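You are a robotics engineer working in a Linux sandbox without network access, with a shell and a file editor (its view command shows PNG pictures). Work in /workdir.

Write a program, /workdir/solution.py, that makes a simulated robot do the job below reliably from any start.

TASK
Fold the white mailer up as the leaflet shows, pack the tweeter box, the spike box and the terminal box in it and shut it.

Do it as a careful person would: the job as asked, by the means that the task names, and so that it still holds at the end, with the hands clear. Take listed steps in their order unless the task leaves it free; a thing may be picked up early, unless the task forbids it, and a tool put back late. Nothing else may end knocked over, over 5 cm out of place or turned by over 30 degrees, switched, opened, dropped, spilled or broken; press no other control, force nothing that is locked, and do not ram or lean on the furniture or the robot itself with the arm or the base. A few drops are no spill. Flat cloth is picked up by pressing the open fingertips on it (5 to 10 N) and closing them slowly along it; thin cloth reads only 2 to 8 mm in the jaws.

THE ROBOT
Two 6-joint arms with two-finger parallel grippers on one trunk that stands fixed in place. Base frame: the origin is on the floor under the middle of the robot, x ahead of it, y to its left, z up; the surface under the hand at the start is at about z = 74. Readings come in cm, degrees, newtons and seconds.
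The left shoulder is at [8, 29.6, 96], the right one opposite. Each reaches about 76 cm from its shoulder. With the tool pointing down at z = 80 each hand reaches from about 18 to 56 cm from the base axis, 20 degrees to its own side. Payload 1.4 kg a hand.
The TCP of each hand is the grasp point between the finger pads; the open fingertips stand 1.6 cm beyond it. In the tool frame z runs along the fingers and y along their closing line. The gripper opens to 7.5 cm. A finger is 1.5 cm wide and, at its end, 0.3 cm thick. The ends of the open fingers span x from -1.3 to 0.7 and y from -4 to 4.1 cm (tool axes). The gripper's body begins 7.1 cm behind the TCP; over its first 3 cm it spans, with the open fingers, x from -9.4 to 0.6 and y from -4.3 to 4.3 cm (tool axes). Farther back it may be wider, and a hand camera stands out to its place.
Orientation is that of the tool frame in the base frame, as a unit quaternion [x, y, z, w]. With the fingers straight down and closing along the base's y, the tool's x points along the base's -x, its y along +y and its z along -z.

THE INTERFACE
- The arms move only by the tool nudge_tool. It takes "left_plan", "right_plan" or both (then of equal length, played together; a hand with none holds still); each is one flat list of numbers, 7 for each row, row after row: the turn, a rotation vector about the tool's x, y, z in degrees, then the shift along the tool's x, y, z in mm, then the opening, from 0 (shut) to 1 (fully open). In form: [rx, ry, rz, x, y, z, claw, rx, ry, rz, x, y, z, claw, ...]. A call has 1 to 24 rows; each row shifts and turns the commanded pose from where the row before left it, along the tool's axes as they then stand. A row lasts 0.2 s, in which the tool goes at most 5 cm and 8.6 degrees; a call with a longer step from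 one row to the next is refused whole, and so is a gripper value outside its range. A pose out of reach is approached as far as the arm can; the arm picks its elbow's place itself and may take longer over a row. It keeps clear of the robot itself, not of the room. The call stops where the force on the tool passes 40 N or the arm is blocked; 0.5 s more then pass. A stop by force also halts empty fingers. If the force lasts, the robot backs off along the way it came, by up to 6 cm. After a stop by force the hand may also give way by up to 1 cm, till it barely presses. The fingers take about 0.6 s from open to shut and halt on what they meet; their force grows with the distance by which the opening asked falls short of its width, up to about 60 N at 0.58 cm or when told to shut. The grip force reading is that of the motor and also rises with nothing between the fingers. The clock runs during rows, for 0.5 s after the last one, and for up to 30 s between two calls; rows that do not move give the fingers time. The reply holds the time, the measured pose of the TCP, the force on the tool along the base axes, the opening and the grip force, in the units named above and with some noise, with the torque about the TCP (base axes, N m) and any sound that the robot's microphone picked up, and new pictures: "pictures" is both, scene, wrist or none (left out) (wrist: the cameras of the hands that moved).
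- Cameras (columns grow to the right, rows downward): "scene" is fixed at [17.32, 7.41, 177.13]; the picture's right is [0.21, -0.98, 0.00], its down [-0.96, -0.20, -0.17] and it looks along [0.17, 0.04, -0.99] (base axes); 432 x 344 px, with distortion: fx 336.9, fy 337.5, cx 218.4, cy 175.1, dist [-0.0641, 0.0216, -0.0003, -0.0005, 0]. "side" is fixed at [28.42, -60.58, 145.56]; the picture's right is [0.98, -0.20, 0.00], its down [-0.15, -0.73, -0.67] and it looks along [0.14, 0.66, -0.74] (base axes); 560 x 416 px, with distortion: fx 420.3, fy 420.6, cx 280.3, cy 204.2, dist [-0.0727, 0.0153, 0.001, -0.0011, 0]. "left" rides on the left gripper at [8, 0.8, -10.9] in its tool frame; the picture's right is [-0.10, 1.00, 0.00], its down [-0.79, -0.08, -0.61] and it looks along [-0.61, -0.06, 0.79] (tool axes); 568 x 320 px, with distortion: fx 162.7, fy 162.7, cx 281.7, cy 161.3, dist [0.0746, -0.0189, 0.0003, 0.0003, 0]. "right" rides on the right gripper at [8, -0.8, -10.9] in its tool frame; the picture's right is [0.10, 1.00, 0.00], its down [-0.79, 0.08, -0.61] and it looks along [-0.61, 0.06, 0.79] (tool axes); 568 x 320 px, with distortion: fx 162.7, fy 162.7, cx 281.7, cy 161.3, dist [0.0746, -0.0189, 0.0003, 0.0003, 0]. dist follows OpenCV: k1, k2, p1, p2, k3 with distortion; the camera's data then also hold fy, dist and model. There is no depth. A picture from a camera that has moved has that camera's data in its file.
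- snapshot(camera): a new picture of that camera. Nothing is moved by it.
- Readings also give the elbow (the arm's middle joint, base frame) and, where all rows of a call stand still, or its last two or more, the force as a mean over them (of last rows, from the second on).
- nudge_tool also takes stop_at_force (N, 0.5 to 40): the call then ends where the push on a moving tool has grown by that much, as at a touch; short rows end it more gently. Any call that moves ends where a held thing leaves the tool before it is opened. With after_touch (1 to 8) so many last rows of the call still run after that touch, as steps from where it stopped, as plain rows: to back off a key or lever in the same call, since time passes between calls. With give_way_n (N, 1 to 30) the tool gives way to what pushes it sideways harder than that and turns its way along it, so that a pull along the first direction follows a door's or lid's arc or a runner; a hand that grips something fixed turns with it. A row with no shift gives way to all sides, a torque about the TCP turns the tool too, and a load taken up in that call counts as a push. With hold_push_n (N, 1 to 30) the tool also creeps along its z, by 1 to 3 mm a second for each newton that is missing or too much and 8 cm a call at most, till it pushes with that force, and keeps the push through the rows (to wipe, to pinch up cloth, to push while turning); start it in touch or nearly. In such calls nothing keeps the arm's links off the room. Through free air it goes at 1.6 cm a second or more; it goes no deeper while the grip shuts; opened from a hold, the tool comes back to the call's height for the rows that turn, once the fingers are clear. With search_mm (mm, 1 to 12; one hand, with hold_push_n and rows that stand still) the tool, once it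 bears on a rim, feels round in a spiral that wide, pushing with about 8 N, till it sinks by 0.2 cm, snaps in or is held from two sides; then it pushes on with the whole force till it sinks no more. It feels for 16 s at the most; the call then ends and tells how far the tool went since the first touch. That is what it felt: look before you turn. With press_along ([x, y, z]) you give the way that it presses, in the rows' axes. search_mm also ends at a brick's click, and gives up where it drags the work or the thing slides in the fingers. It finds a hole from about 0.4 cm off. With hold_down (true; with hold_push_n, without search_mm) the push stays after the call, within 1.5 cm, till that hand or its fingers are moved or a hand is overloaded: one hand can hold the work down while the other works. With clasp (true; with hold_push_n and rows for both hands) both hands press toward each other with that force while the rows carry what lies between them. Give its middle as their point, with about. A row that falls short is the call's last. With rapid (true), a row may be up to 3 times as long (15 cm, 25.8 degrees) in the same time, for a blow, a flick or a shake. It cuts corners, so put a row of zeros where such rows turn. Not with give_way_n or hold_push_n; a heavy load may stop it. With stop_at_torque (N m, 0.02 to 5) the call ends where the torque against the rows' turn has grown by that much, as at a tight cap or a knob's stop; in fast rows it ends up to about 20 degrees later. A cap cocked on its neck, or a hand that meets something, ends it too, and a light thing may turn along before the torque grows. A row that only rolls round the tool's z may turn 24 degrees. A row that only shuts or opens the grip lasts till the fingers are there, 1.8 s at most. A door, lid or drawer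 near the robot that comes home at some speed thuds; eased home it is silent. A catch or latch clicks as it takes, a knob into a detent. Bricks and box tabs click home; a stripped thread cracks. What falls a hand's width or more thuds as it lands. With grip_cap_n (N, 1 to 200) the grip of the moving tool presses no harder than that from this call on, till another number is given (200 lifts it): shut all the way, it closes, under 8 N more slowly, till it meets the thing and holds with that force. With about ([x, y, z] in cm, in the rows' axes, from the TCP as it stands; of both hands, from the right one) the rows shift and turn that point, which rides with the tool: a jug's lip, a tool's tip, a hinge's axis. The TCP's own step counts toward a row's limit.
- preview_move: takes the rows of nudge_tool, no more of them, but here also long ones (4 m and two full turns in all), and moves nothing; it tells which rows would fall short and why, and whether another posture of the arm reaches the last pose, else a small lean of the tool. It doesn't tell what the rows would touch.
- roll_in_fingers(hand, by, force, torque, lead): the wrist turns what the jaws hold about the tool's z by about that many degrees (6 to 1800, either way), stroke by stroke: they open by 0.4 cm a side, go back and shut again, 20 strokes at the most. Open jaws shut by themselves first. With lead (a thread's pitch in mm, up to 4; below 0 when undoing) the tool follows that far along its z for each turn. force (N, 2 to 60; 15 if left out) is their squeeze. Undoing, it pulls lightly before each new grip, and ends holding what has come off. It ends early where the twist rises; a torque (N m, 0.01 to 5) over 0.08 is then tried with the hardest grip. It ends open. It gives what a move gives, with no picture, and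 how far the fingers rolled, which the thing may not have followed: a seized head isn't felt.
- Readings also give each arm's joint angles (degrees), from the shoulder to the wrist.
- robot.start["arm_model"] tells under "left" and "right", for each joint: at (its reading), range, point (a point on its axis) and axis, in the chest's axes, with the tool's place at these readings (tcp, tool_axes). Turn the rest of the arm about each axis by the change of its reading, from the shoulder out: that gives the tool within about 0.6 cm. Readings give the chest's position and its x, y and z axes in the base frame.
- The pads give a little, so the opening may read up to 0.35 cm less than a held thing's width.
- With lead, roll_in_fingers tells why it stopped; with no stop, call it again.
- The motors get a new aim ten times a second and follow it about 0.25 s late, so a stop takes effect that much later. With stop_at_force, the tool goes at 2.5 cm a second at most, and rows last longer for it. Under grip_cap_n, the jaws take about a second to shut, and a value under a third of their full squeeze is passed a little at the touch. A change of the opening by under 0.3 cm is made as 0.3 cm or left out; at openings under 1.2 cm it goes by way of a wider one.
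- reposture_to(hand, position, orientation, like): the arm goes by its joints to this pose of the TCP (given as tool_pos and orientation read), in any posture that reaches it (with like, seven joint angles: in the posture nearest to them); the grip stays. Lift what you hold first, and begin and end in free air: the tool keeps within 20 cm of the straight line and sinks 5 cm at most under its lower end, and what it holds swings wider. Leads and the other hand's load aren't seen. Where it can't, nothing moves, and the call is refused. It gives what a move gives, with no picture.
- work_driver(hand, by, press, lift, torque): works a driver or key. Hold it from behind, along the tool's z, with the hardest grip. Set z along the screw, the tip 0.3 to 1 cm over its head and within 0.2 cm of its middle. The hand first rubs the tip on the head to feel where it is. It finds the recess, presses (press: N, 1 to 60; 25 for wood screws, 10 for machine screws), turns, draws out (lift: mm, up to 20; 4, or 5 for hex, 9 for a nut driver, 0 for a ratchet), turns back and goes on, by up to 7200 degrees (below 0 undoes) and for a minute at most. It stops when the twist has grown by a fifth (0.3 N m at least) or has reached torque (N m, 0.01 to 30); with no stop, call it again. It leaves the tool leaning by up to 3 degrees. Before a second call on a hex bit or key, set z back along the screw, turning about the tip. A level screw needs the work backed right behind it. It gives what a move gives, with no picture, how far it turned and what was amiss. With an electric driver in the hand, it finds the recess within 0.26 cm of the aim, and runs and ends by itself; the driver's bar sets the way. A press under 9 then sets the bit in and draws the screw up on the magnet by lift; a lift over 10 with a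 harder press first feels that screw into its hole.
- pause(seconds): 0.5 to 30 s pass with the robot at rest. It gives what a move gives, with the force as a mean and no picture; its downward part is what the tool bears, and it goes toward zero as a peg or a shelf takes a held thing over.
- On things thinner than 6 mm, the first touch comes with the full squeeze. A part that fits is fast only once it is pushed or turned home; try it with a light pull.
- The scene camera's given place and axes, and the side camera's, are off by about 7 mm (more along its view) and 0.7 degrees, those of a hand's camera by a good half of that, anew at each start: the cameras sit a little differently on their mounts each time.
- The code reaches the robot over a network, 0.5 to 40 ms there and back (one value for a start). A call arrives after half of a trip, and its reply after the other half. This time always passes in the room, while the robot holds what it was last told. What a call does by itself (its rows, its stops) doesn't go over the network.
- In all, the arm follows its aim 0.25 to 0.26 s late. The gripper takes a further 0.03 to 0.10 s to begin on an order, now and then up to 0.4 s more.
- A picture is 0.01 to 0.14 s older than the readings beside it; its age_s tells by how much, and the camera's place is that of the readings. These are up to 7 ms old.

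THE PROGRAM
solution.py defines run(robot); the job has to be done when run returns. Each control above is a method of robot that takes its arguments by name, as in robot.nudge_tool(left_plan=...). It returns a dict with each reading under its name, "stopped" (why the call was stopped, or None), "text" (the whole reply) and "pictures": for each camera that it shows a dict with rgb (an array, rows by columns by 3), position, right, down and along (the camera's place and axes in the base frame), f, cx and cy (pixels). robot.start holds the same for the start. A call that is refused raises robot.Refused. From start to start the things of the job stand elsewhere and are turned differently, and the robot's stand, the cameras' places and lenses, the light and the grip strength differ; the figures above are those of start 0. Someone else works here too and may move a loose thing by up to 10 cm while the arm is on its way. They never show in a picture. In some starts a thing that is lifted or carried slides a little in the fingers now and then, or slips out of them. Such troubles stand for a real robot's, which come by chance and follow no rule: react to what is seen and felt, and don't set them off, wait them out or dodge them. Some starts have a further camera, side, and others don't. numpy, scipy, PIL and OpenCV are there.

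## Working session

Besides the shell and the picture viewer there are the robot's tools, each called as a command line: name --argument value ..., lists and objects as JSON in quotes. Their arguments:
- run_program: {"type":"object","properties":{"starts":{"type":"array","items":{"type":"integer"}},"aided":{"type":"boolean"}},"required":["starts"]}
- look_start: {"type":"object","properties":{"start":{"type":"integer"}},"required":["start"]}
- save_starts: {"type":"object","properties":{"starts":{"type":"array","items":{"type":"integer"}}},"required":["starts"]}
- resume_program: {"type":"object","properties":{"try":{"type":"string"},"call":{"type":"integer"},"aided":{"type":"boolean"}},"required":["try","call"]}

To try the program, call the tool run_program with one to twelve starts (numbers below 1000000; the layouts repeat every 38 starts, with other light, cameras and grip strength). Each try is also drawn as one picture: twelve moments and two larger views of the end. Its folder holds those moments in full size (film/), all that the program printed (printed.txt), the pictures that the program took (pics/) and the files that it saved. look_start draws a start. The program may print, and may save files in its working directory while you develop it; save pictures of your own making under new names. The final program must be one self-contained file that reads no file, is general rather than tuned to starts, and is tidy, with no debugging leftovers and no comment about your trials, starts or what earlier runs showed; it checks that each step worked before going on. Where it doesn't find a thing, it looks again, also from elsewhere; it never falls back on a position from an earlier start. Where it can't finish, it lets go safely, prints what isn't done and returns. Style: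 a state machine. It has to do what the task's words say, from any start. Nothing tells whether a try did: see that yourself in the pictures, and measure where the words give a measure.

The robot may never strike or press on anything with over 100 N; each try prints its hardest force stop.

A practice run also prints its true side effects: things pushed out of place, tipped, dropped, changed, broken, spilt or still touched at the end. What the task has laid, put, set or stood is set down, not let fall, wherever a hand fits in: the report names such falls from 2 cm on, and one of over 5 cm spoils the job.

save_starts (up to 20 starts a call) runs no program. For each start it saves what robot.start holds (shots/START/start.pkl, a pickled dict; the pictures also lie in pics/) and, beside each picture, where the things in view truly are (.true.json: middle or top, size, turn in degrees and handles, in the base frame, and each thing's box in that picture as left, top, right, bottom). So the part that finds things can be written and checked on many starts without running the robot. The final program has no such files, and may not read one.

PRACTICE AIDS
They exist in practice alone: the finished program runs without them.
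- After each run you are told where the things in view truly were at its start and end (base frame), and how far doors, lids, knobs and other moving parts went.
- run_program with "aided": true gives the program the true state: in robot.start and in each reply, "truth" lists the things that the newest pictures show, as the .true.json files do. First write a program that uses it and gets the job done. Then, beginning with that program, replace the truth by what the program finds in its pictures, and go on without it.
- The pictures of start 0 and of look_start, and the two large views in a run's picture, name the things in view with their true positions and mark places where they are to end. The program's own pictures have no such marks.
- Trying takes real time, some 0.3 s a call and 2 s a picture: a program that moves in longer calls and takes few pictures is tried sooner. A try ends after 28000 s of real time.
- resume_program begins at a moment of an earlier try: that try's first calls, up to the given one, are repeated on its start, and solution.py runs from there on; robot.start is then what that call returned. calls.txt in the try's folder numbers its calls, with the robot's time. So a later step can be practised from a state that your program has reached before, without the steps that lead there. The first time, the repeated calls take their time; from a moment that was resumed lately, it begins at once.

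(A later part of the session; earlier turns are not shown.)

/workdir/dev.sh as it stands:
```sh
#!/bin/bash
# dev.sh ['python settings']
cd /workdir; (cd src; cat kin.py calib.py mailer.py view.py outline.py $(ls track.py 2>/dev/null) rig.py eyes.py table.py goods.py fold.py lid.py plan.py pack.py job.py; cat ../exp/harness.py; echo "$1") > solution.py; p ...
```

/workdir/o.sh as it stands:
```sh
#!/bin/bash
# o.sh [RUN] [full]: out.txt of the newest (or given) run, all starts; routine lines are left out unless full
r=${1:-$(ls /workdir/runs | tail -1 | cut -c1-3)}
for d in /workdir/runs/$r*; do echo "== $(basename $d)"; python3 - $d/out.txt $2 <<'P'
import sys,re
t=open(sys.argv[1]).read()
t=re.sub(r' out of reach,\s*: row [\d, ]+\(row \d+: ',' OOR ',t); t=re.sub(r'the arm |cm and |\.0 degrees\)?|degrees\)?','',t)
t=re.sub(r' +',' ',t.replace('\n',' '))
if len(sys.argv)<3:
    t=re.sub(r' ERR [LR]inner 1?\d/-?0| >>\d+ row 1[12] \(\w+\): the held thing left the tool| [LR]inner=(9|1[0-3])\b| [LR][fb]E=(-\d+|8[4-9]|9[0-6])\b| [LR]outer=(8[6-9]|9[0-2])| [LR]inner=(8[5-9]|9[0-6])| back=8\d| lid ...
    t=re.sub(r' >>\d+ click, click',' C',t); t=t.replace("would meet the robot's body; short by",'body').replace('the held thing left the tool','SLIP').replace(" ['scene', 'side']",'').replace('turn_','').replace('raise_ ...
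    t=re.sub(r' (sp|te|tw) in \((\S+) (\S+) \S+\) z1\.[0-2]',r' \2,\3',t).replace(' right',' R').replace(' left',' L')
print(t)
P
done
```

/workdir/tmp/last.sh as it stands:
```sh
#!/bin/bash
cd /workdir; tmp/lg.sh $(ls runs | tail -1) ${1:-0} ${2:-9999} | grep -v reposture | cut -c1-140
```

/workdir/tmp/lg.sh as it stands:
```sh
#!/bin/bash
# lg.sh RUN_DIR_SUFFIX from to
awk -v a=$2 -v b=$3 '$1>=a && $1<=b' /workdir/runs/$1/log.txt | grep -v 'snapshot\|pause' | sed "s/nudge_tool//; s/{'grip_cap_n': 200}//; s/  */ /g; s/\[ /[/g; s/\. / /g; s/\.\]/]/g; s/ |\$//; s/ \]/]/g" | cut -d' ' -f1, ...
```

```bash
cd /workdir && ./o.sh; tmp/last.sh
```

```text
== 132_start72
#525 shut G 97(97)/50,97 M(-0.0 -0.1 0) G 108(111)/51,107 M(-0.0 0.1 1) G 114(117)/46,114 M(-0.0 0.1 1) lid=90 tuck=86 DONE t=928 real 92 
526 l [-1.4 7.9 4.6] z [64 -8] aim [-1.4 7.8 4.5] F [-1 1 1] g 0.0 | lid=-12 ?
529 l [-1.6 6.7 4] z [64 -8] aim [-1.4 6.8 4.5] F [-0 3 -2] g 0.0 | lid=-12 ?
532 r [4.1 10.3 24.5] z [-40 4] aim [4.3 10.3 24.6] F [2 -2 -1] g 7.5 | lid=-12 tuck=53
535 r [1.8 10.2 23.5] z [-40 3] aim [1.8 10.3 23.7] F [1 -1 -0] g 7.5 | lid=-12 tuck=53
538 r [1.4 4.9 18.7] z [-41 -6] aim [1.3 5 17.7] F [0 -4 2] g 7.5 | lid=8 tuck=80
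541 r [1.3 -1.9 11.7] z [-16 -3] aim [1.4 -0.5 10.9] F [-0 -1 4] g 5.9 | lid=50 tuck=97
547 r [1.4 -1.4 11.7] z [-15 -1] aim [1.1 0.5 11.5] F [-0 -2 3] g 5.3 | lid=51 tuck=107 M(-0.0 0.1 1)
553 r [1.3 -0.8 12.1] z [-15 0] aim [0.8 0.8 12] F [1 -3 2] g 5.3 | lid=46 tuck=114 M(-0.0 0.1 1)
559 r [1.1 -1.3 10.8] z [-15 6] aim [0.8 -0.6 10] F [0 -1 4] g 5.3 | lid=52 tuck=118 M(-0.0 0.2 1)
562 r [1.2 -1.9 9.3] z [-14 7] aim [1.4 -2.1 7.7] F [2 -3 6] g 6.1 | lid=64 tuck=108
565 r [1.2 -2.1 8.7] z [-14 5] aim [1.6 -2.6 7.3] F [-0 -1 5] g 6.4 | lid=72 tuck=103
568 r [1 -2.6 9.3] z [-14 -9] aim [1.1 -3.6 8.6] F [0 -1 3] g 7.5 | lid=76 tuck=101 M(-0.0 0.2 1)
571 r [0.8 -2.9 8.6] z [-15 -10] aim [1.1 -4.3 7.4] F [-1 2 4] g 7.5 | lid=85 tuck=94 M(-0.0 0.2 1)
574 r [1 -3.1 7.8] z [-14 -10] aim [2.6 -6.5 4.3] F [-1 3 15] g 7.5 | lid=91 tuck=88 M(-0.0 0.2 1)
578 r [1.2 -2.9 17.8] z [-14 -10] aim [1 -3.1 17.8] F [-0 0 -0] g 7.5 | lid=91 tuck=88
581 r [28.9 -6.2 19.5] z [-0 10] aim [28.8 -6.3 19.4] F [-1 1 0] g 0.0 | lid=91 tuck=88
584 l [-29.2 -5.4 19.4] z [0 10] aim [-29.2 -5.5 19.4] F [1 2 0] g 0.0 | lid=91 tuck=88 M(-0.1 0.1 1)
```

```bash
cd /workdir && ./dev.sh "HIDE_SIDE=True" && cp -r src /workdir/tmp/src_133
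```

```text
(no output)
```

run_program --starts '[42,43,47,73,68,71,76,77,78,79,82,83]' --aided true

```text
start 42: the program ran to its end; ended at 912 s after 587 calls; force stops 0; side effects: none; picture: runs/133_start42/film.png
truly, at the start (base frame, cm): white mailer middle [30.3, 17.3, 74.1], turned -65.0 degrees; tweeter box middle [23.2, 47.1, 74.9], turned 83.0 degrees; white mailer inside top [30.7, 17.5, 74.3], turned -65.0 degrees; spike box middle [35.1, -18.5, 74.8], turned -5.0 degrees; terminal box middle [23.1, -18.0, 74.8], turned 125.0 degrees; white mailer left back ear middle [33.6, 32.8, 74.1], turned to 0.0 degrees (shut 90.0, open 0.0); white mailer left lid wing middle [42.5, 36.1, 74.1], turned to 0.0 degrees (shut 90.0, open 0.0); white mailer right front ear middle [27.1, 1.9, 74.1], turned to -0.0 degrees (shut 90.0, open 0.0); white mailer left outer wall middle [24.5, 30.1, 74.1], turned to -0.0 degrees (shut 90.0, open 0.0); white mailer back wall middle [39.0, 21.3, 74.1], turned to -0.0 degrees (shut 90.0, open 0.0); white mailer left wall top middle [22.8, 33.7, 74.1], turned to 0.0 degrees (shut 90.0, open 0.0); white mailer lid middle [47.5, 25.3, 74.1], turned to -0.0 degrees (shut 90.0, open 0.0); white mailer left inner wall middle [21.1, 37.2, 74.1], turned to 0.0 degrees (shut 90.0, open 0.0); white mailer right wall top middle [37.8, 1.0, 74.1], turned to 0.0 degrees (shut 90.0, open 0.0); white mailer right inner wall middle [39.5, -2.6, 74.1], turned to 0.0 degrees (shut 90.0, open 0.0); white mailer right outer wall middle [36.2, 4.6, 74.1], turned to -0.0 degrees (shut 90.0, open 0.0)
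truly, at the end (base frame, cm): white mailer middle [41.3, 0.6, 74.1], turned -86.0 degrees; tweeter box middle [41.4, 0.9, 75.2], turned 4.0 degrees; white mailer inside top [41.7, 0.6, 74.3], turned -86.0 degrees; spike box middle [41.4, 6.7, 75.1], turned 2.0 degrees; terminal box middle [42.4, -5.0, 75.1], turned -175.0 degrees; white mailer left wall top middle [40.6, 10.6, 81.5], turned to 78.1 degrees (shut 90.0, open 0.0); white mailer left lid wing middle [40.2, 9.7, 82.6], turned to 91.2 degrees (shut 90.0, open 0.0); white mailer right wall top middle [42.1, -9.4, 81.5], turned to 78.9 degrees (shut 90.0, open 0.0); white mailer right lid wing middle [41.5, -8.5, 82.5], turned to 93.0 degrees (shut 90.0, open 0.0); white mailer left outer wall middle [40.6, 10.9, 77.8], turned to 89.7 degrees (shut 90.0, open 0.0); white mailer left front ear middle [37.4, 10.3, 77.6], turned to 89.6 degrees (shut 90.0, open 0.0); white mailer left inner wall middle [40.6, 10.2, 78.0], turned to 101.2 degrees (shut 90.0, open 0.0); white mailer right front ear middle [38.9, -9.6, 77.6], turned to 89.5 degrees (shut 90.0, open 0.0); red plug middle [38.9, -45.5, 74.7], turned -90.0 degrees; white mailer right outer wall middle [42.1, -9.7, 77.8], turned to 89.7 degrees (shut 90.0, open 0.0); white mailer left back ear middle [43.8, 10.8, 77.6], turned to 89.6 degrees (shut 90.0, open 0.0)
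truly, parts that move: white mailer left back ear turns from 90 (shut) to 0 (open) degrees: 0 at the start, -73.9 to 152.5 on the way, 89.6 at the end; white mailer left lid wing turns from 90 (shut) to 0 (open) degrees: 0 at the start, 0 to 166.6 on the way, 91.2 at the end; white mailer right front ear turns from 90 (shut) to 0 (open) degrees: -0 at the start, -65 to 158.3 on the way, 89.5 at the end; white mailer left outer wall turns from 90 (shut) to 0 (open) degrees: -0 at the start, -0 to 90.4 on the way, 89.7 at the end; white mailer back wall turns from 90 (shut) to 0 (open) degrees: -0 at the start, -0 to 160.1 on the way, 91 at the end; white mailer left wall top turns from 90 (shut) to 0 (open) degrees: 0 at the start, -0.8 to 80.6 on the way, 78.1 at the end; white mailer lid turns from 90 (shut) to 0 (open) degrees: -0 at the start, -42.7 to 87.1 on the way, 53.5 at the end; white mailer left inner wall turns from 90 (shut) to 0 (open) degrees: 0 at the start, 0 to 131.1 on the way, 101.2 at the end
GIVE UP the tuck has come down outside the front wall

start 43: the program ran to its end; ended at 869 s after 517 calls; force stops 0; side effects: none; picture: runs/133_start43/film.png
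truly, at the start (base frame, cm): white mailer middle [39.4, 8.3, 74.1], turned -120.0 degrees; tweeter box middle [52.8, 38.5, 74.9], turned 130.0 degrees; white mailer inside top [39.8, 8.1, 74.3], turned -120.0 degrees; spike box middle [28.3, -18.0, 74.8], turned -36.0 degrees; terminal box middle [48.0, -29.3, 74.8], turned -24.0 degrees; white mailer left front ear middle [37.7, 24.0, 74.1], turned to -0.0 degrees (shut 90.0, open 0.0); white mailer front wall middle [31.2, 13.1, 74.1], turned to -0.0 degrees (shut 90.0, open 0.0); white mailer right inner wall middle [28.3, -10.6, 74.1], turned to 0.0 degrees (shut 90.0, open 0.0); white mailer right back ear middle [41.2, -7.4, 74.1], turned to 0.0 degrees (shut 90.0, open 0.0); white mailer right wall top middle [30.3, -7.2, 74.1], turned to 0.0 degrees (shut 90.0, open 0.0); white mailer left outer wall middle [46.6, 20.4, 74.1], turned to -0.0 degrees (shut 90.0, open 0.0); white mailer right outer wall middle [32.3, -3.8, 74.1], turned to -0.0 degrees (shut 90.0, open 0.0); white mailer right lid wing middle [49.7, -11.6, 74.1], turned to 0.0 degrees (shut 90.0, open 0.0); white mailer left wall top middle [48.6, 23.8, 74.1], turned to 0.0 degrees (shut 90.0, open 0.0); white mailer left inner wall middle [50.6, 27.2, 74.1], turned to 0.0 degrees (shut 90.0, open 0.0); white mailer right front ear middle [24.9, 2.2, 74.1], turned to -0.0 degrees (shut 90.0, open 0.0)
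truly, at the end (base frame, cm): white mailer middle [40.7, -0.4, 74.1], turned -90.0 degrees; tweeter box middle [41.3, -0.1, 75.2], turned 179.0 degrees; white mailer inside top [41.1, -0.4, 74.3], turned -90.0 degrees; spike box middle [41.3, 5.6, 75.1], turned 0.0 degrees; terminal box middle [41.0, -6.0, 75.1], turned 1.0 degrees; white mailer right wall top middle [40.8, -10.4, 81.5], turned to 84.0 degrees (shut 90.0, open 0.0); white mailer left wall top middle [40.6, 9.7, 81.5], turned to 80.6 degrees (shut 90.0, open 0.0); white mailer right front ear middle [37.5, -10.4, 77.7], turned to 89.5 degrees (shut 90.0, open 0.0); white mailer right outer wall middle [40.8, -10.7, 77.8], turned to 89.7 degrees (shut 90.0, open 0.0); white mailer right inner wall middle [40.8, -10.0, 77.9], turned to 95.4 degrees (shut 90.0, open 0.0); white mailer left front ear middle [37.3, 9.6, 77.7], turned to 89.5 degrees (shut 90.0, open 0.0); white mailer right lid wing middle [40.9, -9.4, 78.5], turned to 93.1 degrees (shut 90.0, open 0.0); white mailer left outer wall middle [40.6, 10.0, 77.8], turned to 89.7 degrees (shut 90.0, open 0.0); white mailer left inner wall middle [40.6, 9.3, 78.0], turned to 98.7 degrees (shut 90.0, open 0.0); white mailer left lid wing middle [40.8, 8.7, 78.5], turned to 93.6 degrees (shut 90.0, open 0.0); white mailer right back ear middle [44.0, -10.3, 77.6], turned to 89.5 degrees (shut 90.0, open 0.0)
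truly, parts that move: white mailer left front ear turns from 90 (shut) to 0 (open) degrees: -0 at the start, -33.1 to 157.5 on the way, 89.5 at the end; white mailer front wall turns from 90 (shut) to 0 (open) degrees: -0 at the start, -0 to 148.7 on the way, 89.3 at the end; white mailer right inner wall turns from 90 (shut) to 0 (open) degrees: 0 at the start, 0 to 130.9 on the way, 95.4 at the end; white mailer right back ear turns from 90 (shut) to 0 (open) degrees: 0 at the start, -74.7 to 158 on the way, 89.5 at the end; white mailer right wall top turns from 90 (shut) to 0 (open) degrees: 0 at the start, -0.8 to 85.5 on the way, 84 at the end; white mailer left outer wall turns from 90 (shut) to 0 (open) degrees: -0 at the start, -0 to 90.4 on the way, 89.7 at the end; white mailer right outer wall turns from 90 (shut) to 0 (open) degrees: -0 at the start, -0 to 90.4 on the way, 89.7 at the end; white mailer right lid wing turns from 90 (shut) to 0 (open) degrees: 0 at the start, 0 to 168.3 on the way, 93.1 at the end
DONE

start 47: the program ran to its end; ended at 939 s after 643 calls; force stops 0; side effects: none; picture: runs/133_start47/film.png
truly, at the start (base frame, cm): white mailer middle [36.0, 2.6, 74.1], turned -39.0 degrees; tweeter box middle [31.4, 28.7, 74.9], turned -1.0 degrees; white mailer inside top [36.2, 2.9, 74.3], turned -39.0 degrees; spike box middle [21.2, -17.1, 74.8], turned -139.0 degrees; terminal box middle [35.6, -22.0, 74.8], turned -149.0 degrees; white mailer front wall middle [29.9, -4.8, 74.1], turned to 0.0 degrees (shut 90.0, open 0.0); white mailer right front ear middle [39.8, -12.7, 74.1], turned to -0.0 degrees (shut 90.0, open 0.0); white mailer left back ear middle [32.2, 17.9, 74.1], turned to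 0.0 degrees (shut 90.0, open 0.0); white mailer left outer wall middle [25.2, 11.5, 74.1], turned to -0.0 degrees (shut 90.0, open 0.0); white mailer right outer wall middle [46.8, -6.3, 74.1], turned to -0.0 degrees (shut 90.0, open 0.0); white mailer left wall top middle [22.1, 14.0, 74.1], turned to 0.0 degrees (shut 90.0, open 0.0); white mailer left inner wall middle [19.1, 16.5, 74.1], turned to 0.0 degrees (shut 90.0, open 0.0); white mailer right wall top middle [49.9, -8.8, 74.1], turned to 0.0 degrees (shut 90.0, open 0.0); white mailer left front ear middle [20.3, 3.4, 74.1], turned to -0.0 degrees (shut 90.0, open 0.0); white mailer left lid wing middle [38.8, 24.8, 74.1], turned to 0.0 degrees (shut 90.0, open 0.0); white mailer back wall middle [42.1, 10.0, 74.1], turned to -0.0 degrees (shut 90.0, open 0.0)
truly, at the end (base frame, cm): white mailer left wall top middle [40.1, 10.5, 81.5], turned to 77.7 degrees (shut 90.0, open 0.0); white mailer right wall top middle [41.4, -9.5, 81.5], turned to 79.2 degrees (shut 90.0, open 0.0); white mailer left outer wall middle [40.1, 10.8, 77.8], turned to 89.7 degrees (shut 90.0, open 0.0); white mailer right outer wall middle [41.5, -9.8, 77.8], turned to 89.7 degrees (shut 90.0, open 0.0); white mailer left inner wall middle [40.1, 10.1, 78.0], turned to 101.6 degrees (shut 90.0, open 0.0); white mailer left lid wing middle [40.3, 9.6, 78.5], turned to 92.7 degrees (shut 90.0, open 0.0); white mailer right inner wall middle [41.4, -9.1, 78.0], turned to 100.1 degrees (shut 90.0, open 0.0); white mailer right lid wing middle [41.5, -8.5, 78.5], turned to 93.6 degrees (shut 90.0, open 0.0); red plug middle [38.9, -50.5, 74.7], turned -90.0 degrees; white mailer lid middle [40.8, 0.5, 81.2], turned to 91.3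 degrees (shut 90.0, open 0.0); red lead middle [26.4, -53.0, 74.3]; red plug middle [38.9, -55.3, 74.7], turned -90.0 degrees; white mailer front wall middle [34.8, 0.1, 77.8], turned to 89.3 degrees (shut 90.0, open 0.0); test amplifier middle [53.5, -55.5, 77.7], turned -90.0 degrees
truly, parts that move: white mailer front wall turns from 90 (shut) to 0 (open) degrees: 0 at the start, 0 to 147.5 on the way, 89.3 at the end; white mailer right front ear turns from 90 (shut) to 0 (open) degrees: -0 at the start, -28.5 to 158.8 on the way, 89.5 at the end; white mailer left back ear turns from 90 (shut) to 0 (open) degrees: 0 at the start, -74.6 to 153.7 on the way, 89.5 at the end; white mailer left outer wall turns from 90 (shut) to 0 (open) degrees: -0 at the start, -0 to 90.4 on the way, 89.7 at the end; white mailer right outer wall turns from 90 (shut) to 0 (open) degrees: -0 at the start, -0.1 to 90.4 on the way, 89.7 at the end; white mailer left wall top turns from 90 (shut) to 0 (open) degrees: 0 at the start, -0.7 to 80.5 on the way, 77.7 at the end; white mailer left inner wall turns from 90 (shut) to 0 (open) degrees: 0 at the start, 0 to 131.9 on the way, 101.6 at the end; white mailer right wall top turns from 90 (shut) to 0 (open) degrees: 0 at the start, -0.6 to 81.2 on the way, 79.2 at the end
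DONE

start 73: the program ran to its end; ended at 979 s after 1089 calls; force stops 0; side effects: none; picture: runs/133_start73/film.png
truly, at the start (base frame, cm): white mailer middle [30.0, 2.5, 74.1], turned -98.0 degrees; tweeter box middle [36.4, 40.1, 74.9], turned 35.0 degrees; white mailer inside top [30.4, 2.4, 74.3], turned -98.0 degrees; spike box middle [21.3, -26.9, 74.8], turned 122.0 degrees; terminal box middle [33.4, -39.1, 74.8], turned -33.0 degrees; white mailer left outer wall middle [32.0, 16.3, 74.1], turned to -0.0 degrees (shut 90.0, open 0.0); white mailer back wall middle [39.5, 1.1, 74.1], turned to -0.0 degrees (shut 90.0, open 0.0); white mailer left back ear middle [41.1, 13.7, 74.1], turned to 0.0 degrees (shut 90.0, open 0.0); white mailer right back ear middle [37.5, -11.4, 74.1], turned to 0.0 degrees (shut 90.0, open 0.0); white mailer right inner wall middle [26.9, -19.2, 74.1], turned to 0.0 degrees (shut 90.0, open 0.0); white mailer left wall top middle [32.5, 20.3, 74.1], turned to 0.0 degrees (shut 90.0, open 0.0); white mailer front wall middle [20.5, 3.8, 74.1], turned to 0.0 degrees (shut 90.0, open 0.0); white mailer left front ear middle [22.4, 16.3, 74.1], turned to -0.0 degrees (shut 90.0, open 0.0); white mailer right wall top middle [27.4, -15.3, 74.1], turned to 0.0 degrees (shut 90.0, open 0.0); white mailer right lid wing middle [47.0, -12.0, 74.1], turned to 0.0 degrees (shut 90.0, open 0.0); white mailer right outer wall middle [28.0, -11.4, 74.1], turned to -0.0 degrees (shut 90.0, open 0.0)
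truly, at the end (base frame, cm): white mailer middle [40.6, 0.6, 74.1], turned -88.0 degrees; tweeter box middle [41.1, 0.9, 75.2], turned 92.0 degrees; white mailer inside top [41.0, 0.6, 74.3], turned -88.0 degrees; spike box middle [41.1, 6.5, 75.1], turned -179.0 degrees; terminal box middle [41.3, -5.0, 75.1], turned 3.0 degrees; white mailer left wall top middle [40.2, 10.6, 81.5], turned to 86.5 degrees (shut 90.0, open 0.0); white mailer right wall top middle [41.0, -9.4, 81.5], turned to 78.8 degrees (shut 90.0, open 0.0); white mailer left outer wall middle [40.2, 10.9, 77.8], turned to 89.6 degrees (shut 90.0, open 0.0); white mailer right outer wall middle [41.0, -9.7, 77.8], turned to 89.7 degrees (shut 90.0, open 0.0); white mailer left front ear middle [36.9, 10.5, 77.7], turned to 89.5 degrees (shut 90.0, open 0.0); white mailer right inner wall middle [41.0, -9.0, 78.0], turned to 100.5 degrees (shut 90.0, open 0.0); white mailer left inner wall middle [40.2, 10.2, 77.9], turned to 92.9 degrees (shut 90.0, open 0.0); white mailer right lid wing middle [41.1, -8.5, 78.5], turned to 91.2 degrees (shut 90.0, open 0.0); white mailer left lid wing middle [40.4, 9.7, 78.5], turned to 92.7 degrees (shut 90.0, open 0.0); white mailer left back ear middle [43.4, 10.7, 77.6], turned to 89.5 degrees (shut 90.0, open 0.0); white mailer right back ear middle [44.2, -9.3, 77.6], turned to 89.6 degrees (shut 90.0, open 0.0)
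truly, parts that move: white mailer left outer wall turns from 90 (shut) to 0 (open) degrees: -0 at the start, -0 to 90.4 on the way, 89.6 at the end; white mailer back wall turns from 90 (shut) to 0 (open) degrees: -0 at the start, -0 to 160.3 on the way, 91 at the end; white mailer left back ear turns from 90 (shut) to 0 (open) degrees: 0 at the start, -74.4 to 154.1 on the way, 89.5 at the end; white mailer right back ear turns from 90 (shut) to 0 (open) degrees: 0 at the start, -74.4 to 156.6 on the way, 89.6 at the end; white mailer right inner wall turns from 90 (shut) to 0 (open) degrees: 0 at the start, 0 to 129.7 on the way, 100.5 at the end; white mailer left wall top turns from 90 (shut) to 0 (open) degrees: 0 at the start, -0.7 to 88.1 on the way, 86.5 at the end; white mailer front wall turns from 90 (shut) to 0 (open) degrees: 0 at the start, 0 to 147.5 on the way, 89.3 at the end; white mailer left front ear turns from 90 (shut) to 0 (open) degrees: -0 at the start, -28.4 to 156 on the way, 89.5 at the end
DONE

start 68: the program ran to its end; ended at 972 s after 608 calls; force stops 0; side effects: none; picture: runs/133_start68/film.png
truly, at the start (base frame, cm): white mailer middle [41.0, -1.4, 74.1], turned -81.0 degrees; tweeter box middle [60.6, 22.2, 74.9], turned -71.0 degrees; white mailer inside top [41.4, -1.4, 74.3], turned -81.0 degrees; spike box middle [71.9, -34.5, 74.8], turned -118.0 degrees; terminal box middle [61.4, -31.1, 74.8], turned -124.0 degrees; white mailer left front ear middle [29.6, 9.5, 74.1], turned to -0.0 degrees (shut 90.0, open 0.0); white mailer right front ear middle [33.7, -15.5, 74.1], turned to -0.0 degrees (shut 90.0, open 0.0); white mailer front wall middle [31.6, -3.0, 74.1], turned to -0.0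 degrees (shut 90.0, open 0.0); white mailer left outer wall middle [38.7, 12.4, 74.1], turned to -0.0 degrees (shut 90.0, open 0.0); white mailer right wall top middle [43.9, -19.2, 74.1], turned to 0.0 degrees (shut 90.0, open 0.0); white mailer right inner wall middle [44.6, -23.0, 74.1], turned to 0.0 degrees (shut 90.0, open 0.0); white mailer left wall top middle [38.0, 16.3, 74.1], turned to 0.0 degrees (shut 90.0, open 0.0); white mailer right outer wall middle [43.3, -15.2, 74.1], turned to -0.0 degrees (shut 90.0, open 0.0); white mailer left inner wall middle [37.4, 20.2, 74.1], turned to 0.0 degrees (shut 90.0, open 0.0); white mailer left back ear middle [48.2, 12.6, 74.1], turned to 0.0 degrees (shut 90.0, open 0.0); white mailer right back ear middle [52.3, -12.4, 74.1], turned to 0.0 degrees (shut 90.0, open 0.0)
truly, at the end (base frame, cm): white mailer left wall top middle [39.1, 10.2, 81.5], turned to 80.7 degrees (shut 90.0, open 0.0); white mailer right wall top middle [39.4, -9.9, 81.5], turned to 81.3 degrees (shut 90.0, open 0.0); white mailer left outer wall middle [39.1, 10.5, 77.8], turned to 89.7 degrees (shut 90.0, open 0.0); white mailer right outer wall middle [39.4, -10.2, 77.8], turned to 89.7 degrees (shut 90.0, open 0.0); white mailer left inner wall middle [39.1, 9.8, 78.0], turned to 98.7 degrees (shut 90.0, open 0.0); white mailer left lid wing middle [39.3, 9.2, 78.5], turned to 93.0 degrees (shut 90.0, open 0.0); white mailer right inner wall middle [39.3, -9.5, 78.0], turned to 98.0 degrees (shut 90.0, open 0.0); white mailer right lid wing middle [39.5, -8.9, 78.5], turned to 93.3 degrees (shut 90.0, open 0.0); white mailer lid middle [39.3, 0.2, 81.2], turned to 91.3 degrees (shut 90.0, open 0.0); white mailer front wall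 middle [33.3, 0.1, 77.8], turned to 89.3 degrees (shut 90.0, open 0.0); white mailer back wall middle [45.1, 0.2, 77.8], turned to 91.0 degrees (shut 90.0, open 0.0); red lead middle [41.4, -63.0, 74.3]; red plug middle [53.8, -60.6, 74.7], turned -90.0 degrees
truly, parts that move: white mailer left front ear turns from 90 (shut) to 0 (open) degrees: -0 at the start, -50.7 to 155.5 on the way, 89.5 at the end; white mailer right front ear turns from 90 (shut) to 0 (open) degrees: -0 at the start, -50.7 to 159.6 on the way, 89.5 at the end; white mailer front wall turns from 90 (shut) to 0 (open) degrees: -0 at the start, -0 to 153.5 on the way, 89.3 at the end; white mailer left outer wall turns from 90 (shut) to 0 (open) degrees: -0 at the start, -0.1 to 90.4 on the way, 89.7 at the end; white mailer right wall top turns from 90 (shut) to 0 (open) degrees: 0 at the start, -0.6 to 82.9 on the way, 81.3 at the end; white mailer right inner wall turns from 90 (shut) to 0 (open) degrees: 0 at the start, 0 to 132.5 on the way, 98 at the end; white mailer left wall top turns from 90 (shut) to 0 (open) degrees: 0 at the start, -0.5 to 82 on the way, 80.7 at the end; white mailer right outer wall turns from 90 (shut) to 0 (open) degrees: -0 at the start, -0.1 to 90.4 on the way, 89.7 at the end
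DONE

start 71: the program ran to its end; ended at 894 s after 563 calls; force stops 0; side effects: none; picture: runs/133_start71/film.png
truly, at the start (base frame, cm): white mailer middle [40.4, 7.0, 74.1], turned -111.0 degrees; tweeter box middle [27.8, 41.0, 74.9], turned -69.0 degrees; white mailer inside top [40.8, 6.8, 74.3], turned -111.0 degrees; spike box middle [35.9, -23.0, 74.8], turned -70.0 degrees; terminal box middle [44.6, -21.6, 74.8], turned -100.0 degrees; white mailer right inner wall middle [32.5, -13.5, 74.1], turned to 0.0 degrees (shut 90.0, open 0.0); white mailer right wall top middle [33.9, -9.8, 74.1], turned to 0.0 degrees (shut 90.0, open 0.0); white mailer right outer wall middle [35.4, -6.1, 74.1], turned to -0.0 degrees (shut 90.0, open 0.0); white mailer right front ear middle [27.1, -1.4, 74.1], turned to -0.0 degrees (shut 90.0, open 0.0); white mailer right back ear middle [44.6, -8.2, 74.1], turned to 0.0 degrees (shut 90.0, open 0.0); white mailer front wall middle [31.5, 10.4, 74.1], turned to -0.0 degrees (shut 90.0, open 0.0); white mailer left front ear middle [36.1, 22.2, 74.1], turned to -0.0 degrees (shut 90.0, open 0.0); white mailer right lid wing middle [53.8, -10.9, 74.1], turned to 0.0 degrees (shut 90.0, open 0.0); white mailer back wall middle [49.3, 3.6, 74.1], turned to -0.0 degrees (shut 90.0, open 0.0); white mailer left outer wall middle [45.4, 20.1, 74.1], turned to -0.0 degrees (shut 90.0, open 0.0); white mailer left wall top middle [46.8, 23.8, 74.1], turned to 0.0 degrees (shut 90.0, open 0.0)
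truly, at the end (base frame, cm): white mailer right wall top middle [41.0, -9.9, 81.5], turned to 83.2 degrees (shut 90.0, open 0.0); white mailer left wall top middle [40.7, 10.1, 81.5], turned to 78.3 degrees (shut 90.0, open 0.0); white mailer right outer wall middle [41.0, -10.2, 77.8], turned to 89.7 degrees (shut 90.0, open 0.0); white mailer left outer wall middle [40.7, 10.5, 77.8], turned to 89.7 degrees (shut 90.0, open 0.0); white mailer right inner wall middle [41.0, -9.5, 77.9], turned to 96.2 degrees (shut 90.0, open 0.0); white mailer right lid wing middle [41.1, -8.9, 78.5], turned to 93.4 degrees (shut 90.0, open 0.0); white mailer left inner wall middle [40.7, 9.8, 78.0], turned to 101.0 degrees (shut 90.0, open 0.0); white mailer left lid wing middle [40.9, 9.2, 78.5], turned to 92.6 degrees (shut 90.0, open 0.0); red lead middle [36.4, -53.0, 74.3]; red plug middle [48.8, -50.6, 74.7], turned -90.0 degrees; white mailer lid middle [40.9, 0.1, 81.2], turned to 91.3 degrees (shut 90.0, open 0.0); white mailer front wall middle [34.9, 0.0, 77.8], turned to 89.3 degrees (shut 90.0, open 0.0); white mailer back wall middle [46.7, 0.2, 77.8], turned to 91.0 degrees (shut 90.0, open 0.0); red plug middle [48.8, -55.4, 74.7], turned -90.0 degrees; test amplifier middle [63.5, -55.5, 77.7], turned -90.0 degrees
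truly, parts that move: white mailer right inner wall turns from 90 (shut) to 0 (open) degrees: 0 at the start, 0 to 132 on the way, 96.2 at the end; white mailer right wall top turns from 90 (shut) to 0 (open) degrees: 0 at the start, -0.6 to 85.3 on the way, 83.2 at the end; white mailer right outer wall turns from 90 (shut) to 0 (open) degrees: -0 at the start, -0 to 90.4 on the way, 89.7 at the end; white mailer right front ear turns from 90 (shut) to 0 (open) degrees: -0 at the start, -61.9 to 159.1 on the way, 89.5 at the end; white mailer right back ear turns from 90 (shut) to 0 (open) degrees: 0 at the start, -72 to 158.7 on the way, 89.5 at the end; white mailer front wall turns from 90 (shut) to 0 (open) degrees: -0 at the start, -0 to 156.9 on the way, 89.3 at the end; white mailer left front ear turns from 90 (shut) to 0 (open) degrees: -0 at the start, -61.9 to 157.6 on the way, 89.5 at the end; white mailer right lid wing turns from 90 (shut) to 0 (open) degrees: 0 at the start, 0 to 167.8 on the way, 93.4 at the end
DONE

start 76: the program ran to its end; ended at 891 s after 536 calls; force stops 0; side effects: none; picture: runs/133_start76/film.png
truly, at the start (base frame, cm): white mailer middle [26.9, 12.8, 74.1], turned -57.0 degrees; tweeter box middle [37.5, 42.6, 74.9], turned -129.0 degrees; white mailer inside top [27.3, 13.0, 74.3], turned -57.0 degrees; spike box middle [22.5, -27.4, 74.8], turned 129.0 degrees; terminal box middle [48.7, -8.6, 74.8], turned -101.0 degrees; white mailer right front ear middle [26.1, -3.0, 74.1], turned to -0.0 degrees (shut 90.0, open 0.0); white mailer left back ear middle [27.8, 28.5, 74.1], turned to 0.0 degrees (shut 90.0, open 0.0); white mailer back wall middle [34.9, 18.0, 74.1], turned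 to -0.0 degrees (shut 90.0, open 0.0); white mailer right outer wall middle [34.7, 1.1, 74.1], turned to -0.0 degrees (shut 90.0, open 0.0); white mailer right wall top middle [36.9, -2.2, 74.1], turned to 0.0 degrees (shut 90.0, open 0.0); white mailer left lid wing middle [36.2, 33.2, 74.1], turned to 0.0 degrees (shut 90.0, open 0.0); white mailer lid middle [42.7, 23.2, 74.1], turned to -0.0 degrees (shut 90.0, open 0.0); white mailer right inner wall middle [39.0, -5.5, 74.1], turned to 0.0 degrees (shut 90.0, open 0.0); white mailer left outer wall middle [19.2, 24.5, 74.1], turned to -0.0 degrees (shut 90.0, open 0.0); white mailer front wall middle [19.0, 7.5, 74.1], turned to -0.0 degrees (shut 90.0, open 0.0); white mailer left wall top middle [17.0, 27.8, 74.1], turned to 0.0 degrees (shut 90.0, open 0.0)
truly, at the end (base frame, cm): white mailer middle [40.9, -0.4, 74.1], turned -89.0 degrees; tweeter box middle [40.9, -0.4, 75.2], turned -180.0 degrees; white mailer inside top [41.3, -0.4, 74.3], turned -89.0 degrees; spike box middle [41.4, 5.4, 75.1], turned -180.0 degrees; terminal box middle [41.5, -5.7, 75.1], turned -178.0 degrees; white mailer right wall top middle [41.1, -10.4, 81.5], turned to 80.3 degrees (shut 90.0, open 0.0); white mailer left wall top middle [40.7, 9.6, 81.5], turned to 81.6 degrees (shut 90.0, open 0.0); white mailer right front ear middle [37.8, -10.5, 77.7], turned to 89.5 degrees (shut 90.0, open 0.0); white mailer right outer wall middle [41.1, -10.8, 77.8], turned to 89.7 degrees (shut 90.0, open 0.0); white mailer right inner wall middle [41.1, -10.1, 78.0], turned to 99.1 degrees (shut 90.0, open 0.0); white mailer right lid wing middle [41.2, -9.4, 78.5], turned to 94.3 degrees (shut 90.0, open 0.0); white mailer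 left outer wall middle [40.7, 9.9, 77.8], turned to 89.7 degrees (shut 90.0, open 0.0); white mailer left inner wall middle [40.7, 9.2, 78.0], turned to 97.8 degrees (shut 90.0, open 0.0); white mailer right back ear middle [44.2, -10.4, 77.6], turned to 89.5 degrees (shut 90.0, open 0.0); white mailer left lid wing middle [40.9, 8.7, 78.5], turned to 92.5 degrees (shut 90.0, open 0.0); white mailer left back ear middle [43.9, 9.6, 77.6], turned to 89.5 degrees (shut 90.0, open 0.0)
truly, parts that move: white mailer right front ear turns from 90 (shut) to 0 (open) degrees: -0 at the start, -70.3 to 158.8 on the way, 89.5 at the end; white mailer left back ear turns from 90 (shut) to 0 (open) degrees: 0 at the start, -73.4 to 156.5 on the way, 89.5 at the end; white mailer back wall turns from 90 (shut) to 0 (open) degrees: -0 at the start, -0 to 159.9 on the way, 91 at the end; white mailer right outer wall turns from 90 (shut) to 0 (open) degrees: -0 at the start, -0.1 to 90.4 on the way, 89.7 at the end; white mailer right wall top turns from 90 (shut) to 0 (open) degrees: 0 at the start, -0.7 to 82.1 on the way, 80.3 at the end; white mailer left lid wing turns from 90 (shut) to 0 (open) degrees: 0 at the start, 0 to 167.2 on the way, 92.5 at the end; white mailer lid turns from 90 (shut) to 0 (open) degrees: -0 at the start, -43.6 to 91.3 on the way, 91.3 at the end; white mailer right inner wall turns from 90 (shut) to 0 (open) degrees: 0 at the start, 0 to 131.8 on the way, 99.1 at the end
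DONE

start 77: the program ran to its end; ended at 922 s after 516 calls; force stops 0; side effects: none; picture: runs/133_start77/film.png
truly, at the start (base frame, cm): white mailer middle [36.3, -1.8, 74.1], turned -86.0 degrees; tweeter box middle [46.8, 42.8, 74.9], turned 3.0 degrees; white mailer inside top [36.7, -1.8, 74.3], turned -86.0 degrees; spike box middle [57.8, -23.3, 74.8], turned -118.0 degrees; terminal box middle [32.7, -35.9, 74.8], turned 98.0 degrees; white mailer right front ear middle [27.8, -15.1, 74.1], turned to -0.0 degrees (shut 90.0, open 0.0); white mailer left outer wall middle [35.3, 12.2, 74.1], turned to -0.0 degrees (shut 90.0, open 0.0); white mailer left wall top middle [35.0, 16.1, 74.1], turned to 0.0 degrees (shut 90.0, open 0.0); white mailer left front ear middle [26.0, 10.1, 74.1], turned to -0.0 degrees (shut 90.0, open 0.0); white mailer right outer wall middle [37.3, -15.8, 74.1], turned to -0.0 degrees (shut 90.0, open 0.0); white mailer left inner wall middle [34.7, 20.1, 74.1], turned to 0.0 degrees (shut 90.0, open 0.0); white mailer right wall top middle [37.6, -19.7, 74.1], turned to 0.0 degrees (shut 90.0, open 0.0); white mailer front wall middle [26.8, -2.5, 74.1], turned to -0.0 degrees (shut 90.0, open 0.0); white mailer left back ear middle [44.8, 11.5, 74.1], turned to 0.0 degrees (shut 90.0, open 0.0); white mailer right inner wall middle [37.9, -23.6, 74.1], turned to 0.0 degrees (shut 90.0, open 0.0); white mailer right back ear middle [46.6, -13.7, 74.1], turned to 0.0 degrees (shut 90.0, open 0.0)
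truly, at the end (base frame, cm): white mailer middle [39.8, -0.1, 74.1], turned -89.0 degrees; white mailer inside top [40.2, -0.1, 74.3], turned -89.0 degrees; spike box middle [40.3, 6.1, 75.1], turned -178.0 degrees; terminal box middle [40.2, -5.7, 75.1], turned -178.0 degrees; white mailer right wall top middle [39.9, -10.1, 81.5], turned to 78.4 degrees (shut 90.0, open 0.0); white mailer left wall top middle [39.7, 10.0, 81.5], turned to 78.7 degrees (shut 90.0, open 0.0); white mailer right front ear middle [36.6, -10.1, 77.7], turned to 89.5 degrees (shut 90.0, open 0.0); white mailer right outer wall middle [39.9, -10.4, 77.8], turned to 89.7 degrees (shut 90.0, open 0.0); white mailer left outer wall middle [39.7, 10.3, 77.8], turned to 89.7 degrees (shut 90.0, open 0.0); white mailer left front ear middle [36.4, 9.9, 77.7], turned to 89.5 degrees (shut 90.0, open 0.0); white mailer right inner wall middle [39.9, -9.7, 78.0], turned to 100.9 degrees (shut 90.0, open 0.0); white mailer right lid wing middle [40.1, -9.1, 78.5], turned to 92.8 degrees (shut 90.0, open 0.0); white mailer left inner wall middle [39.7, 9.6, 78.0], turned to 100.6 degrees (shut 90.0, open 0.0); white mailer left lid wing middle [39.9, 8.8, 78.5], turned to 97.0 degrees (shut 90.0, open 0.0); white mailer right back ear middle [43.1, -10.0, 77.6], turned to 89.6 degrees (shut 90.0, open 0.0); white mailer left back ear middle [42.9, 10.0, 77.6], turned to 89.5 degrees (shut 90.0, open 0.0)
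truly, parts that move: white mailer right front ear turns from 90 (shut) to 0 (open) degrees: -0 at the start, -34 to 156.3 on the way, 89.5 at the end; white mailer left outer wall turns from 90 (shut) to 0 (open) degrees: -0 at the start, -0 to 90.4 on the way, 89.7 at the end; white mailer left wall top turns from 90 (shut) to 0 (open) degrees: 0 at the start, -0.7 to 80.4 on the way, 78.7 at the end; white mailer left front ear turns from 90 (shut) to 0 (open) degrees: -0 at the start, -34 to 156.7 on the way, 89.5 at the end; white mailer right outer wall turns from 90 (shut) to 0 (open) degrees: -0 at the start, -0 to 90.4 on the way, 89.7 at the end; white mailer left inner wall turns from 90 (shut) to 0 (open) degrees: 0 at the start, 0 to 132.2 on the way, 100.6 at the end; white mailer right wall top turns from 90 (shut) to 0 (open) degrees: 0 at the start, -0.6 to 80.5 on the way, 78.4 at the end; white mailer front wall turns from 90 (shut) to 0 (open) degrees: -0 at the start, -0 to 148.9 on the way, 89.4 at the end
DONE

start 78: the program ran to its end; ended at 907 s after 561 calls; force stops 0; side effects: none; picture: runs/133_start78/film.png
truly, at the start (base frame, cm): white mailer middle [30.2, -2.2, 74.1], turned -64.0 degrees; tweeter box middle [20.4, 24.8, 74.9], turned 29.0 degrees; white mailer inside top [30.5, -2.1, 74.3], turned -64.0 degrees; spike box middle [49.0, -33.0, 74.8], turned 45.0 degrees; terminal box middle [29.0, -31.1, 74.8], turned -102.0 degrees; white mailer left outer wall middle [24.1, 10.4, 74.1], turned to -0.0 degrees (shut 90.0, open 0.0); white mailer right wall top middle [38.0, -18.5, 74.1], turned to 0.0 degrees (shut 90.0, open 0.0); white mailer right front ear middle [27.2, -17.7, 74.1],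 turned to -0.0 degrees (shut 90.0, open 0.0); white mailer right inner wall middle [39.7, -22.0, 74.1], turned to 0.0 degrees (shut 90.0, open 0.0); white mailer right outer wall middle [36.2, -14.9, 74.1], turned to -0.0 degrees (shut 90.0, open 0.0); white mailer left wall top middle [22.4, 14.0, 74.1], turned to 0.0 degrees (shut 90.0, open 0.0); white mailer left back ear middle [33.2, 13.2, 74.1], turned to 0.0 degrees (shut 90.0, open 0.0); white mailer left front ear middle [16.2, 5.1, 74.1], turned to -0.0 degrees (shut 90.0, open 0.0); white mailer back wall middle [38.8, 1.9, 74.1], turned to -0.0 degrees (shut 90.0, open 0.0); white mailer front wall middle [21.6, -6.4, 74.1], turned to -0.0 degrees (shut 90.0, open 0.0); white mailer left inner wall middle [20.7, 17.5, 74.1], turned to 0.0 degrees (shut 90.0, open 0.0)
truly, at the end (base frame, cm): white mailer middle [40.6, -0.1, 74.1], turned -89.0 degrees; tweeter box middle [40.4, 0.4, 75.2], turned 0.0 degrees; white mailer inside top [41.0, 0.0, 74.3], turned -89.0 degrees; spike box middle [40.5, 6.0, 75.1], turned 0.0 degrees; terminal box middle [41.0, -5.5, 75.1], turned -177.0 degrees; white mailer right wall top middle [40.7, -10.1, 81.5], turned to 78.7 degrees (shut 90.0, open 0.0); white mailer left wall top middle [40.4, 10.0, 81.5], turned to 79.7 degrees (shut 90.0, open 0.0); white mailer right front ear middle [37.4, -10.1, 77.7], turned to 89.5 degrees (shut 90.0, open 0.0); white mailer right outer wall middle [40.7, -10.4, 77.8], turned to 89.7 degrees (shut 90.0, open 0.0); white mailer left outer wall middle [40.4, 10.3, 77.8], turned to 89.7 degrees (shut 90.0, open 0.0); white mailer left front ear middle [37.1, 9.9, 77.7], turned to 89.5 degrees (shut 90.0, open 0.0); white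 mailer right inner wall middle [40.7, -9.7, 78.0], turned to 100.7 degrees (shut 90.0, open 0.0); white mailer right lid wing middle [40.9, -9.1, 78.5], turned to 92.7 degrees (shut 90.0, open 0.0); white mailer left inner wall middle [40.4, 9.6, 78.0], turned to 99.7 degrees (shut 90.0, open 0.0); white mailer left lid wing middle [40.6, 9.0, 78.5], turned to 92.2 degrees (shut 90.0, open 0.0); white mailer right back ear middle [43.9, -10.0, 77.6], turned to 89.6 degrees (shut 90.0, open 0.0)
truly, parts that move: white mailer left outer wall turns from 90 (shut) to 0 (open) degrees: -0 at the start, -0.1 to 90.4 on the way, 89.7 at the end; white mailer right wall top turns from 90 (shut) to 0 (open) degrees: 0 at the start, -0.6 to 80.7 on the way, 78.7 at the end; white mailer right front ear turns from 90 (shut) to 0 (open) degrees: -0 at the start, -61.3 to 160.5 on the way, 89.5 at the end; white mailer right inner wall turns from 90 (shut) to 0 (open) degrees: 0 at the start, 0 to 133 on the way, 100.7 at the end; white mailer right outer wall turns from 90 (shut) to 0 (open) degrees: -0 at the start, -0 to 90.4 on the way, 89.7 at the end; white mailer left wall top turns from 90 (shut) to 0 (open) degrees: 0 at the start, -0.3 to 81.1 on the way, 79.7 at the end; white mailer left back ear turns from 90 (shut) to 0 (open) degrees: 0 at the start, -73.6 to 152.9 on the way, 89.5 at the end; white mailer left front ear turns from 90 (shut) to 0 (open) degrees: -0 at the start, -61.3 to 153.6 on the way, 89.5 at the end
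DONE

start 79: the program ran to its end; ended at 923 s after 593 calls; force stops 0; side effects: none; picture: runs/133_start79/film.png
truly, at the start (base frame, cm): white mailer middle [39.0, 14.9, 74.1], turned -106.0 degrees; tweeter box middle [27.6, 41.9, 74.9], turned 126.0 degrees; white mailer inside top [39.3, 14.8, 74.3], turned -106.0 degrees; spike box middle [36.6, -21.0, 74.8], turned 128.0 degrees; terminal box middle [54.6, -13.6, 74.8], turned 136.0 degrees; white mailer right inner wall middle [32.7, -6.1, 74.1], turned to 0.0 degrees (shut 90.0, open 0.0); white mailer right wall top middle [33.9, -2.4, 74.1], turned to 0.0 degrees (shut 90.0, open 0.0); white mailer right front ear middle [26.3, 5.4, 74.1], turned to -0.0 degrees (shut 90.0, open 0.0); white mailer right outer wall middle [35.0, 1.4, 74.1], turned to -0.0 degrees (shut 90.0, open 0.0); white mailer left front ear middle [33.5, 29.7, 74.1], turned to -0.0 degrees (shut 90.0, open 0.0); white mailer front wall middle [29.8, 17.6, 74.1], turned to -0.0 degrees (shut 90.0, open 0.0); white mailer right back ear middle [44.4, 0.1, 74.1], turned to 0.0 degrees (shut 90.0, open 0.0); white mailer left outer wall middle [42.9, 28.3, 74.1], turned to -0.0 degrees (shut 90.0, open 0.0); white mailer left wall top middle [44.1, 32.1, 74.1], turned to 0.0 degrees (shut 90.0, open 0.0); white mailer left inner wall middle [45.2, 35.9, 74.1], turned to 0.0 degrees (shut 90.0, open 0.0); white mailer left back ear middle [51.6, 24.3, 74.1], turned to 0.0 degrees (shut 90.0, open 0.0)
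truly, at the end (base frame, cm): white mailer left wall top middle [40.8, 11.0, 81.5], turned to 80.8 degrees (shut 90.0, open 0.0); white mailer right wall top middle [41.0, -9.1, 81.5], turned to 80.4 degrees (shut 90.0, open 0.0); white mailer left outer wall middle [40.8, 11.3, 77.8], turned to 89.7 degrees (shut 90.0, open 0.0); white mailer left inner wall middle [40.8, 10.6, 78.0], turned to 98.5 degrees (shut 90.0, open 0.0); white mailer left lid wing middle [41.0, 10.0, 78.5], turned to 93.8 degrees (shut 90.0, open 0.0); white mailer right outer wall middle [41.0, -9.4, 77.8], turned to 89.7 degrees (shut 90.0, open 0.0); white mailer right inner wall middle [41.0, -8.7, 78.0], turned to 99.0 degrees (shut 90.0, open 0.0); white mailer right lid wing middle [41.1, -8.2, 78.5], turned to 91.8 degrees (shut 90.0, open 0.0); red lead middle [36.4, -48.0, 74.3]; red plug middle [48.9, -45.5, 74.7], turned -90.0 degrees; white mailer lid middle [40.9, 0.9, 81.2], turned to 91.3 degrees (shut 90.0, open 0.0); red plug middle [48.9, -50.3, 74.7], turned -90.0 degrees; white mailer front wall middle [35.0, 0.9, 77.8], turned to 89.3 degrees (shut 90.0, open 0.0); white mailer back wall middle [46.7, 1.0, 77.8], turned to 91.0 degrees (shut 90.0, open 0.0); test amplifier middle [63.5, -50.5, 77.7], turned -90.0 degrees
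truly, parts that move: white mailer right inner wall turns from 90 (shut) to 0 (open) degrees: 0 at the start, 0 to 130.9 on the way, 99 at the end; white mailer right wall top turns from 90 (shut) to 0 (open) degrees: 0 at the start, -0.6 to 81.9 on the way, 80.4 at the end; white mailer right front ear turns from 90 (shut) to 0 (open) degrees: -0 at the start, -30 to 160.7 on the way, 89.5 at the end; white mailer right outer wall turns from 90 (shut) to 0 (open) degrees: -0 at the start, -0 to 90.4 on the way, 89.7 at the end; white mailer left front ear turns from 90 (shut) to 0 (open) degrees: -0 at the start, -30 to 159 on the way, 89.5 at the end; white mailer front wall turns from 90 (shut) to 0 (open) degrees: -0 at the start, -0 to 148 on the way, 89.3 at the end; white mailer right back ear turns from 90 (shut) to 0 (open) degrees: 0 at the start, -70.3 to 156 on the way, 89.5 at the end; white mailer left outer wall turns from 90 (shut) to 0 (open) degrees: -0 at the start, -0.1 to 90.4 on the way, 89.7 at the end
DONE

start 82: the program ran to its end; ended at 998 s after 639 calls; force stops 0; side effects: none; picture: runs/133_start82/film.png
truly, at the start (base frame, cm): white mailer middle [47.6, 3.4, 74.1], turned -144.0 degrees; tweeter box middle [55.4, 42.3, 74.9], turned -30.0 degrees; white mailer inside top [47.8, 3.1, 74.3], turned -144.0 degrees; spike box middle [27.2, -27.5, 74.8], turned 19.0 degrees; terminal box middle [49.4, -36.3, 74.8], turned -52.0 degrees; white mailer right front ear middle [31.8, 3.7, 74.1], turned to -0.0 degrees (shut 90.0, open 0.0); white mailer front wall middle [42.0, 11.2, 74.1], turned to 0.0 degrees (shut 90.0, open 0.0); white mailer right outer wall middle [36.2, -4.8, 74.1], turned to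 -0.0 degrees (shut 90.0, open 0.0); white mailer right inner wall middle [29.8, -9.4, 74.1], turned to 0.0 degrees (shut 90.0, open 0.0); white mailer right wall top middle [33.0, -7.1, 74.1], turned to 0.0 degrees (shut 90.0, open 0.0); white mailer right back ear middle [42.8, -11.6, 74.1], turned to 0.0 degrees (shut 90.0, open 0.0); white mailer left front ear middle [52.3, 18.5, 74.1], turned to -0.0 degrees (shut 90.0, open 0.0); white mailer right lid wing middle [49.0, -18.9, 74.1], turned to 0.0 degrees (shut 90.0, open 0.0); white mailer back wall middle [53.2, -4.3, 74.1], turned to -0.0 degrees (shut 90.0, open 0.0); white mailer left outer wall middle [58.9, 11.6, 74.1], turned to -0.0 degrees (shut 90.0, open 0.0); white mailer left wall top middle [62.1, 14.0, 74.1], turned to 0.0 degrees (shut 90.0, open 0.0)
truly, at the end (base frame, cm): white mailer right wall top middle [40.8, -10.4, 81.5], turned to 81.0 degrees (shut 90.0, open 0.0); white mailer left wall top middle [41.0, 9.7, 81.5], turned to 81.6 degrees (shut 90.0, open 0.0); white mailer right outer wall middle [40.8, -10.7, 77.8], turned to 89.7 degrees (shut 90.0, open 0.0); white mailer right inner wall middle [40.8, -10.0, 78.0], turned to 98.3 degrees (shut 90.0, open 0.0); white mailer right lid wing middle [41.0, -9.5, 78.5], turned to 92.2 degrees (shut 90.0, open 0.0); white mailer left outer wall middle [41.0, 10.0, 77.8], turned to 89.7 degrees (shut 90.0, open 0.0); white mailer left inner wall middle [41.0, 9.3, 78.0], turned to 97.8 degrees (shut 90.0, open 0.0); white mailer left lid wing middle [41.1, 8.7, 78.5], turned to 92.0 degrees (shut 90.0, open 0.0); white mailer lid middle [40.9, -0.4, 81.2], turned to 91.3 degrees (shut 90.0, open 0.0); white mailer front wall middle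 [35.0, -0.3, 77.8], turned to 89.3 degrees (shut 90.0, open 0.0); white mailer back wall middle [46.7, -0.4, 77.8], turned to 91.0 degrees (shut 90.0, open 0.0); red lead middle [36.4, -58.0, 74.3]; red plug middle [48.9, -55.5, 74.7], turned -90.0 degrees; red plug middle [48.9, -60.3, 74.7], turned -90.0 degrees
truly, parts that move: white mailer right front ear turns from 90 (shut) to 0 (open) degrees: -0 at the start, -38.6 to 157.7 on the way, 89.5 at the end; white mailer front wall turns from 90 (shut) to 0 (open) degrees: 0 at the start, 0 to 150.1 on the way, 89.3 at the end; white mailer right outer wall turns from 90 (shut) to 0 (open) degrees: -0 at the start, -0.1 to 90.4 on the way, 89.7 at the end; white mailer right inner wall turns from 90 (shut) to 0 (open) degrees: 0 at the start, 0 to 131.6 on the way, 98.3 at the end; white mailer right wall top turns from 90 (shut) to 0 (open) degrees: 0 at the start, -0.6 to 82.8 on the way, 81 at the end; white mailer right back ear turns from 90 (shut) to 0 (open) degrees: 0 at the start, -72.3 to 157.2 on the way, 89.5 at the end; white mailer left front ear turns from 90 (shut) to 0 (open) degrees: -0 at the start, -38.6 to 155.1 on the way, 89.5 at the end; white mailer right lid wing turns from 90 (shut) to 0 (open) degrees: 0 at the start, 0 to 166.8 on the way, 92.2 at the end
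DONE

start 83: the program crashed; ended at 1054 s after 659 calls; force stops 0; side effects: mailer flap is still touched; picture: runs/133_start83/film.png
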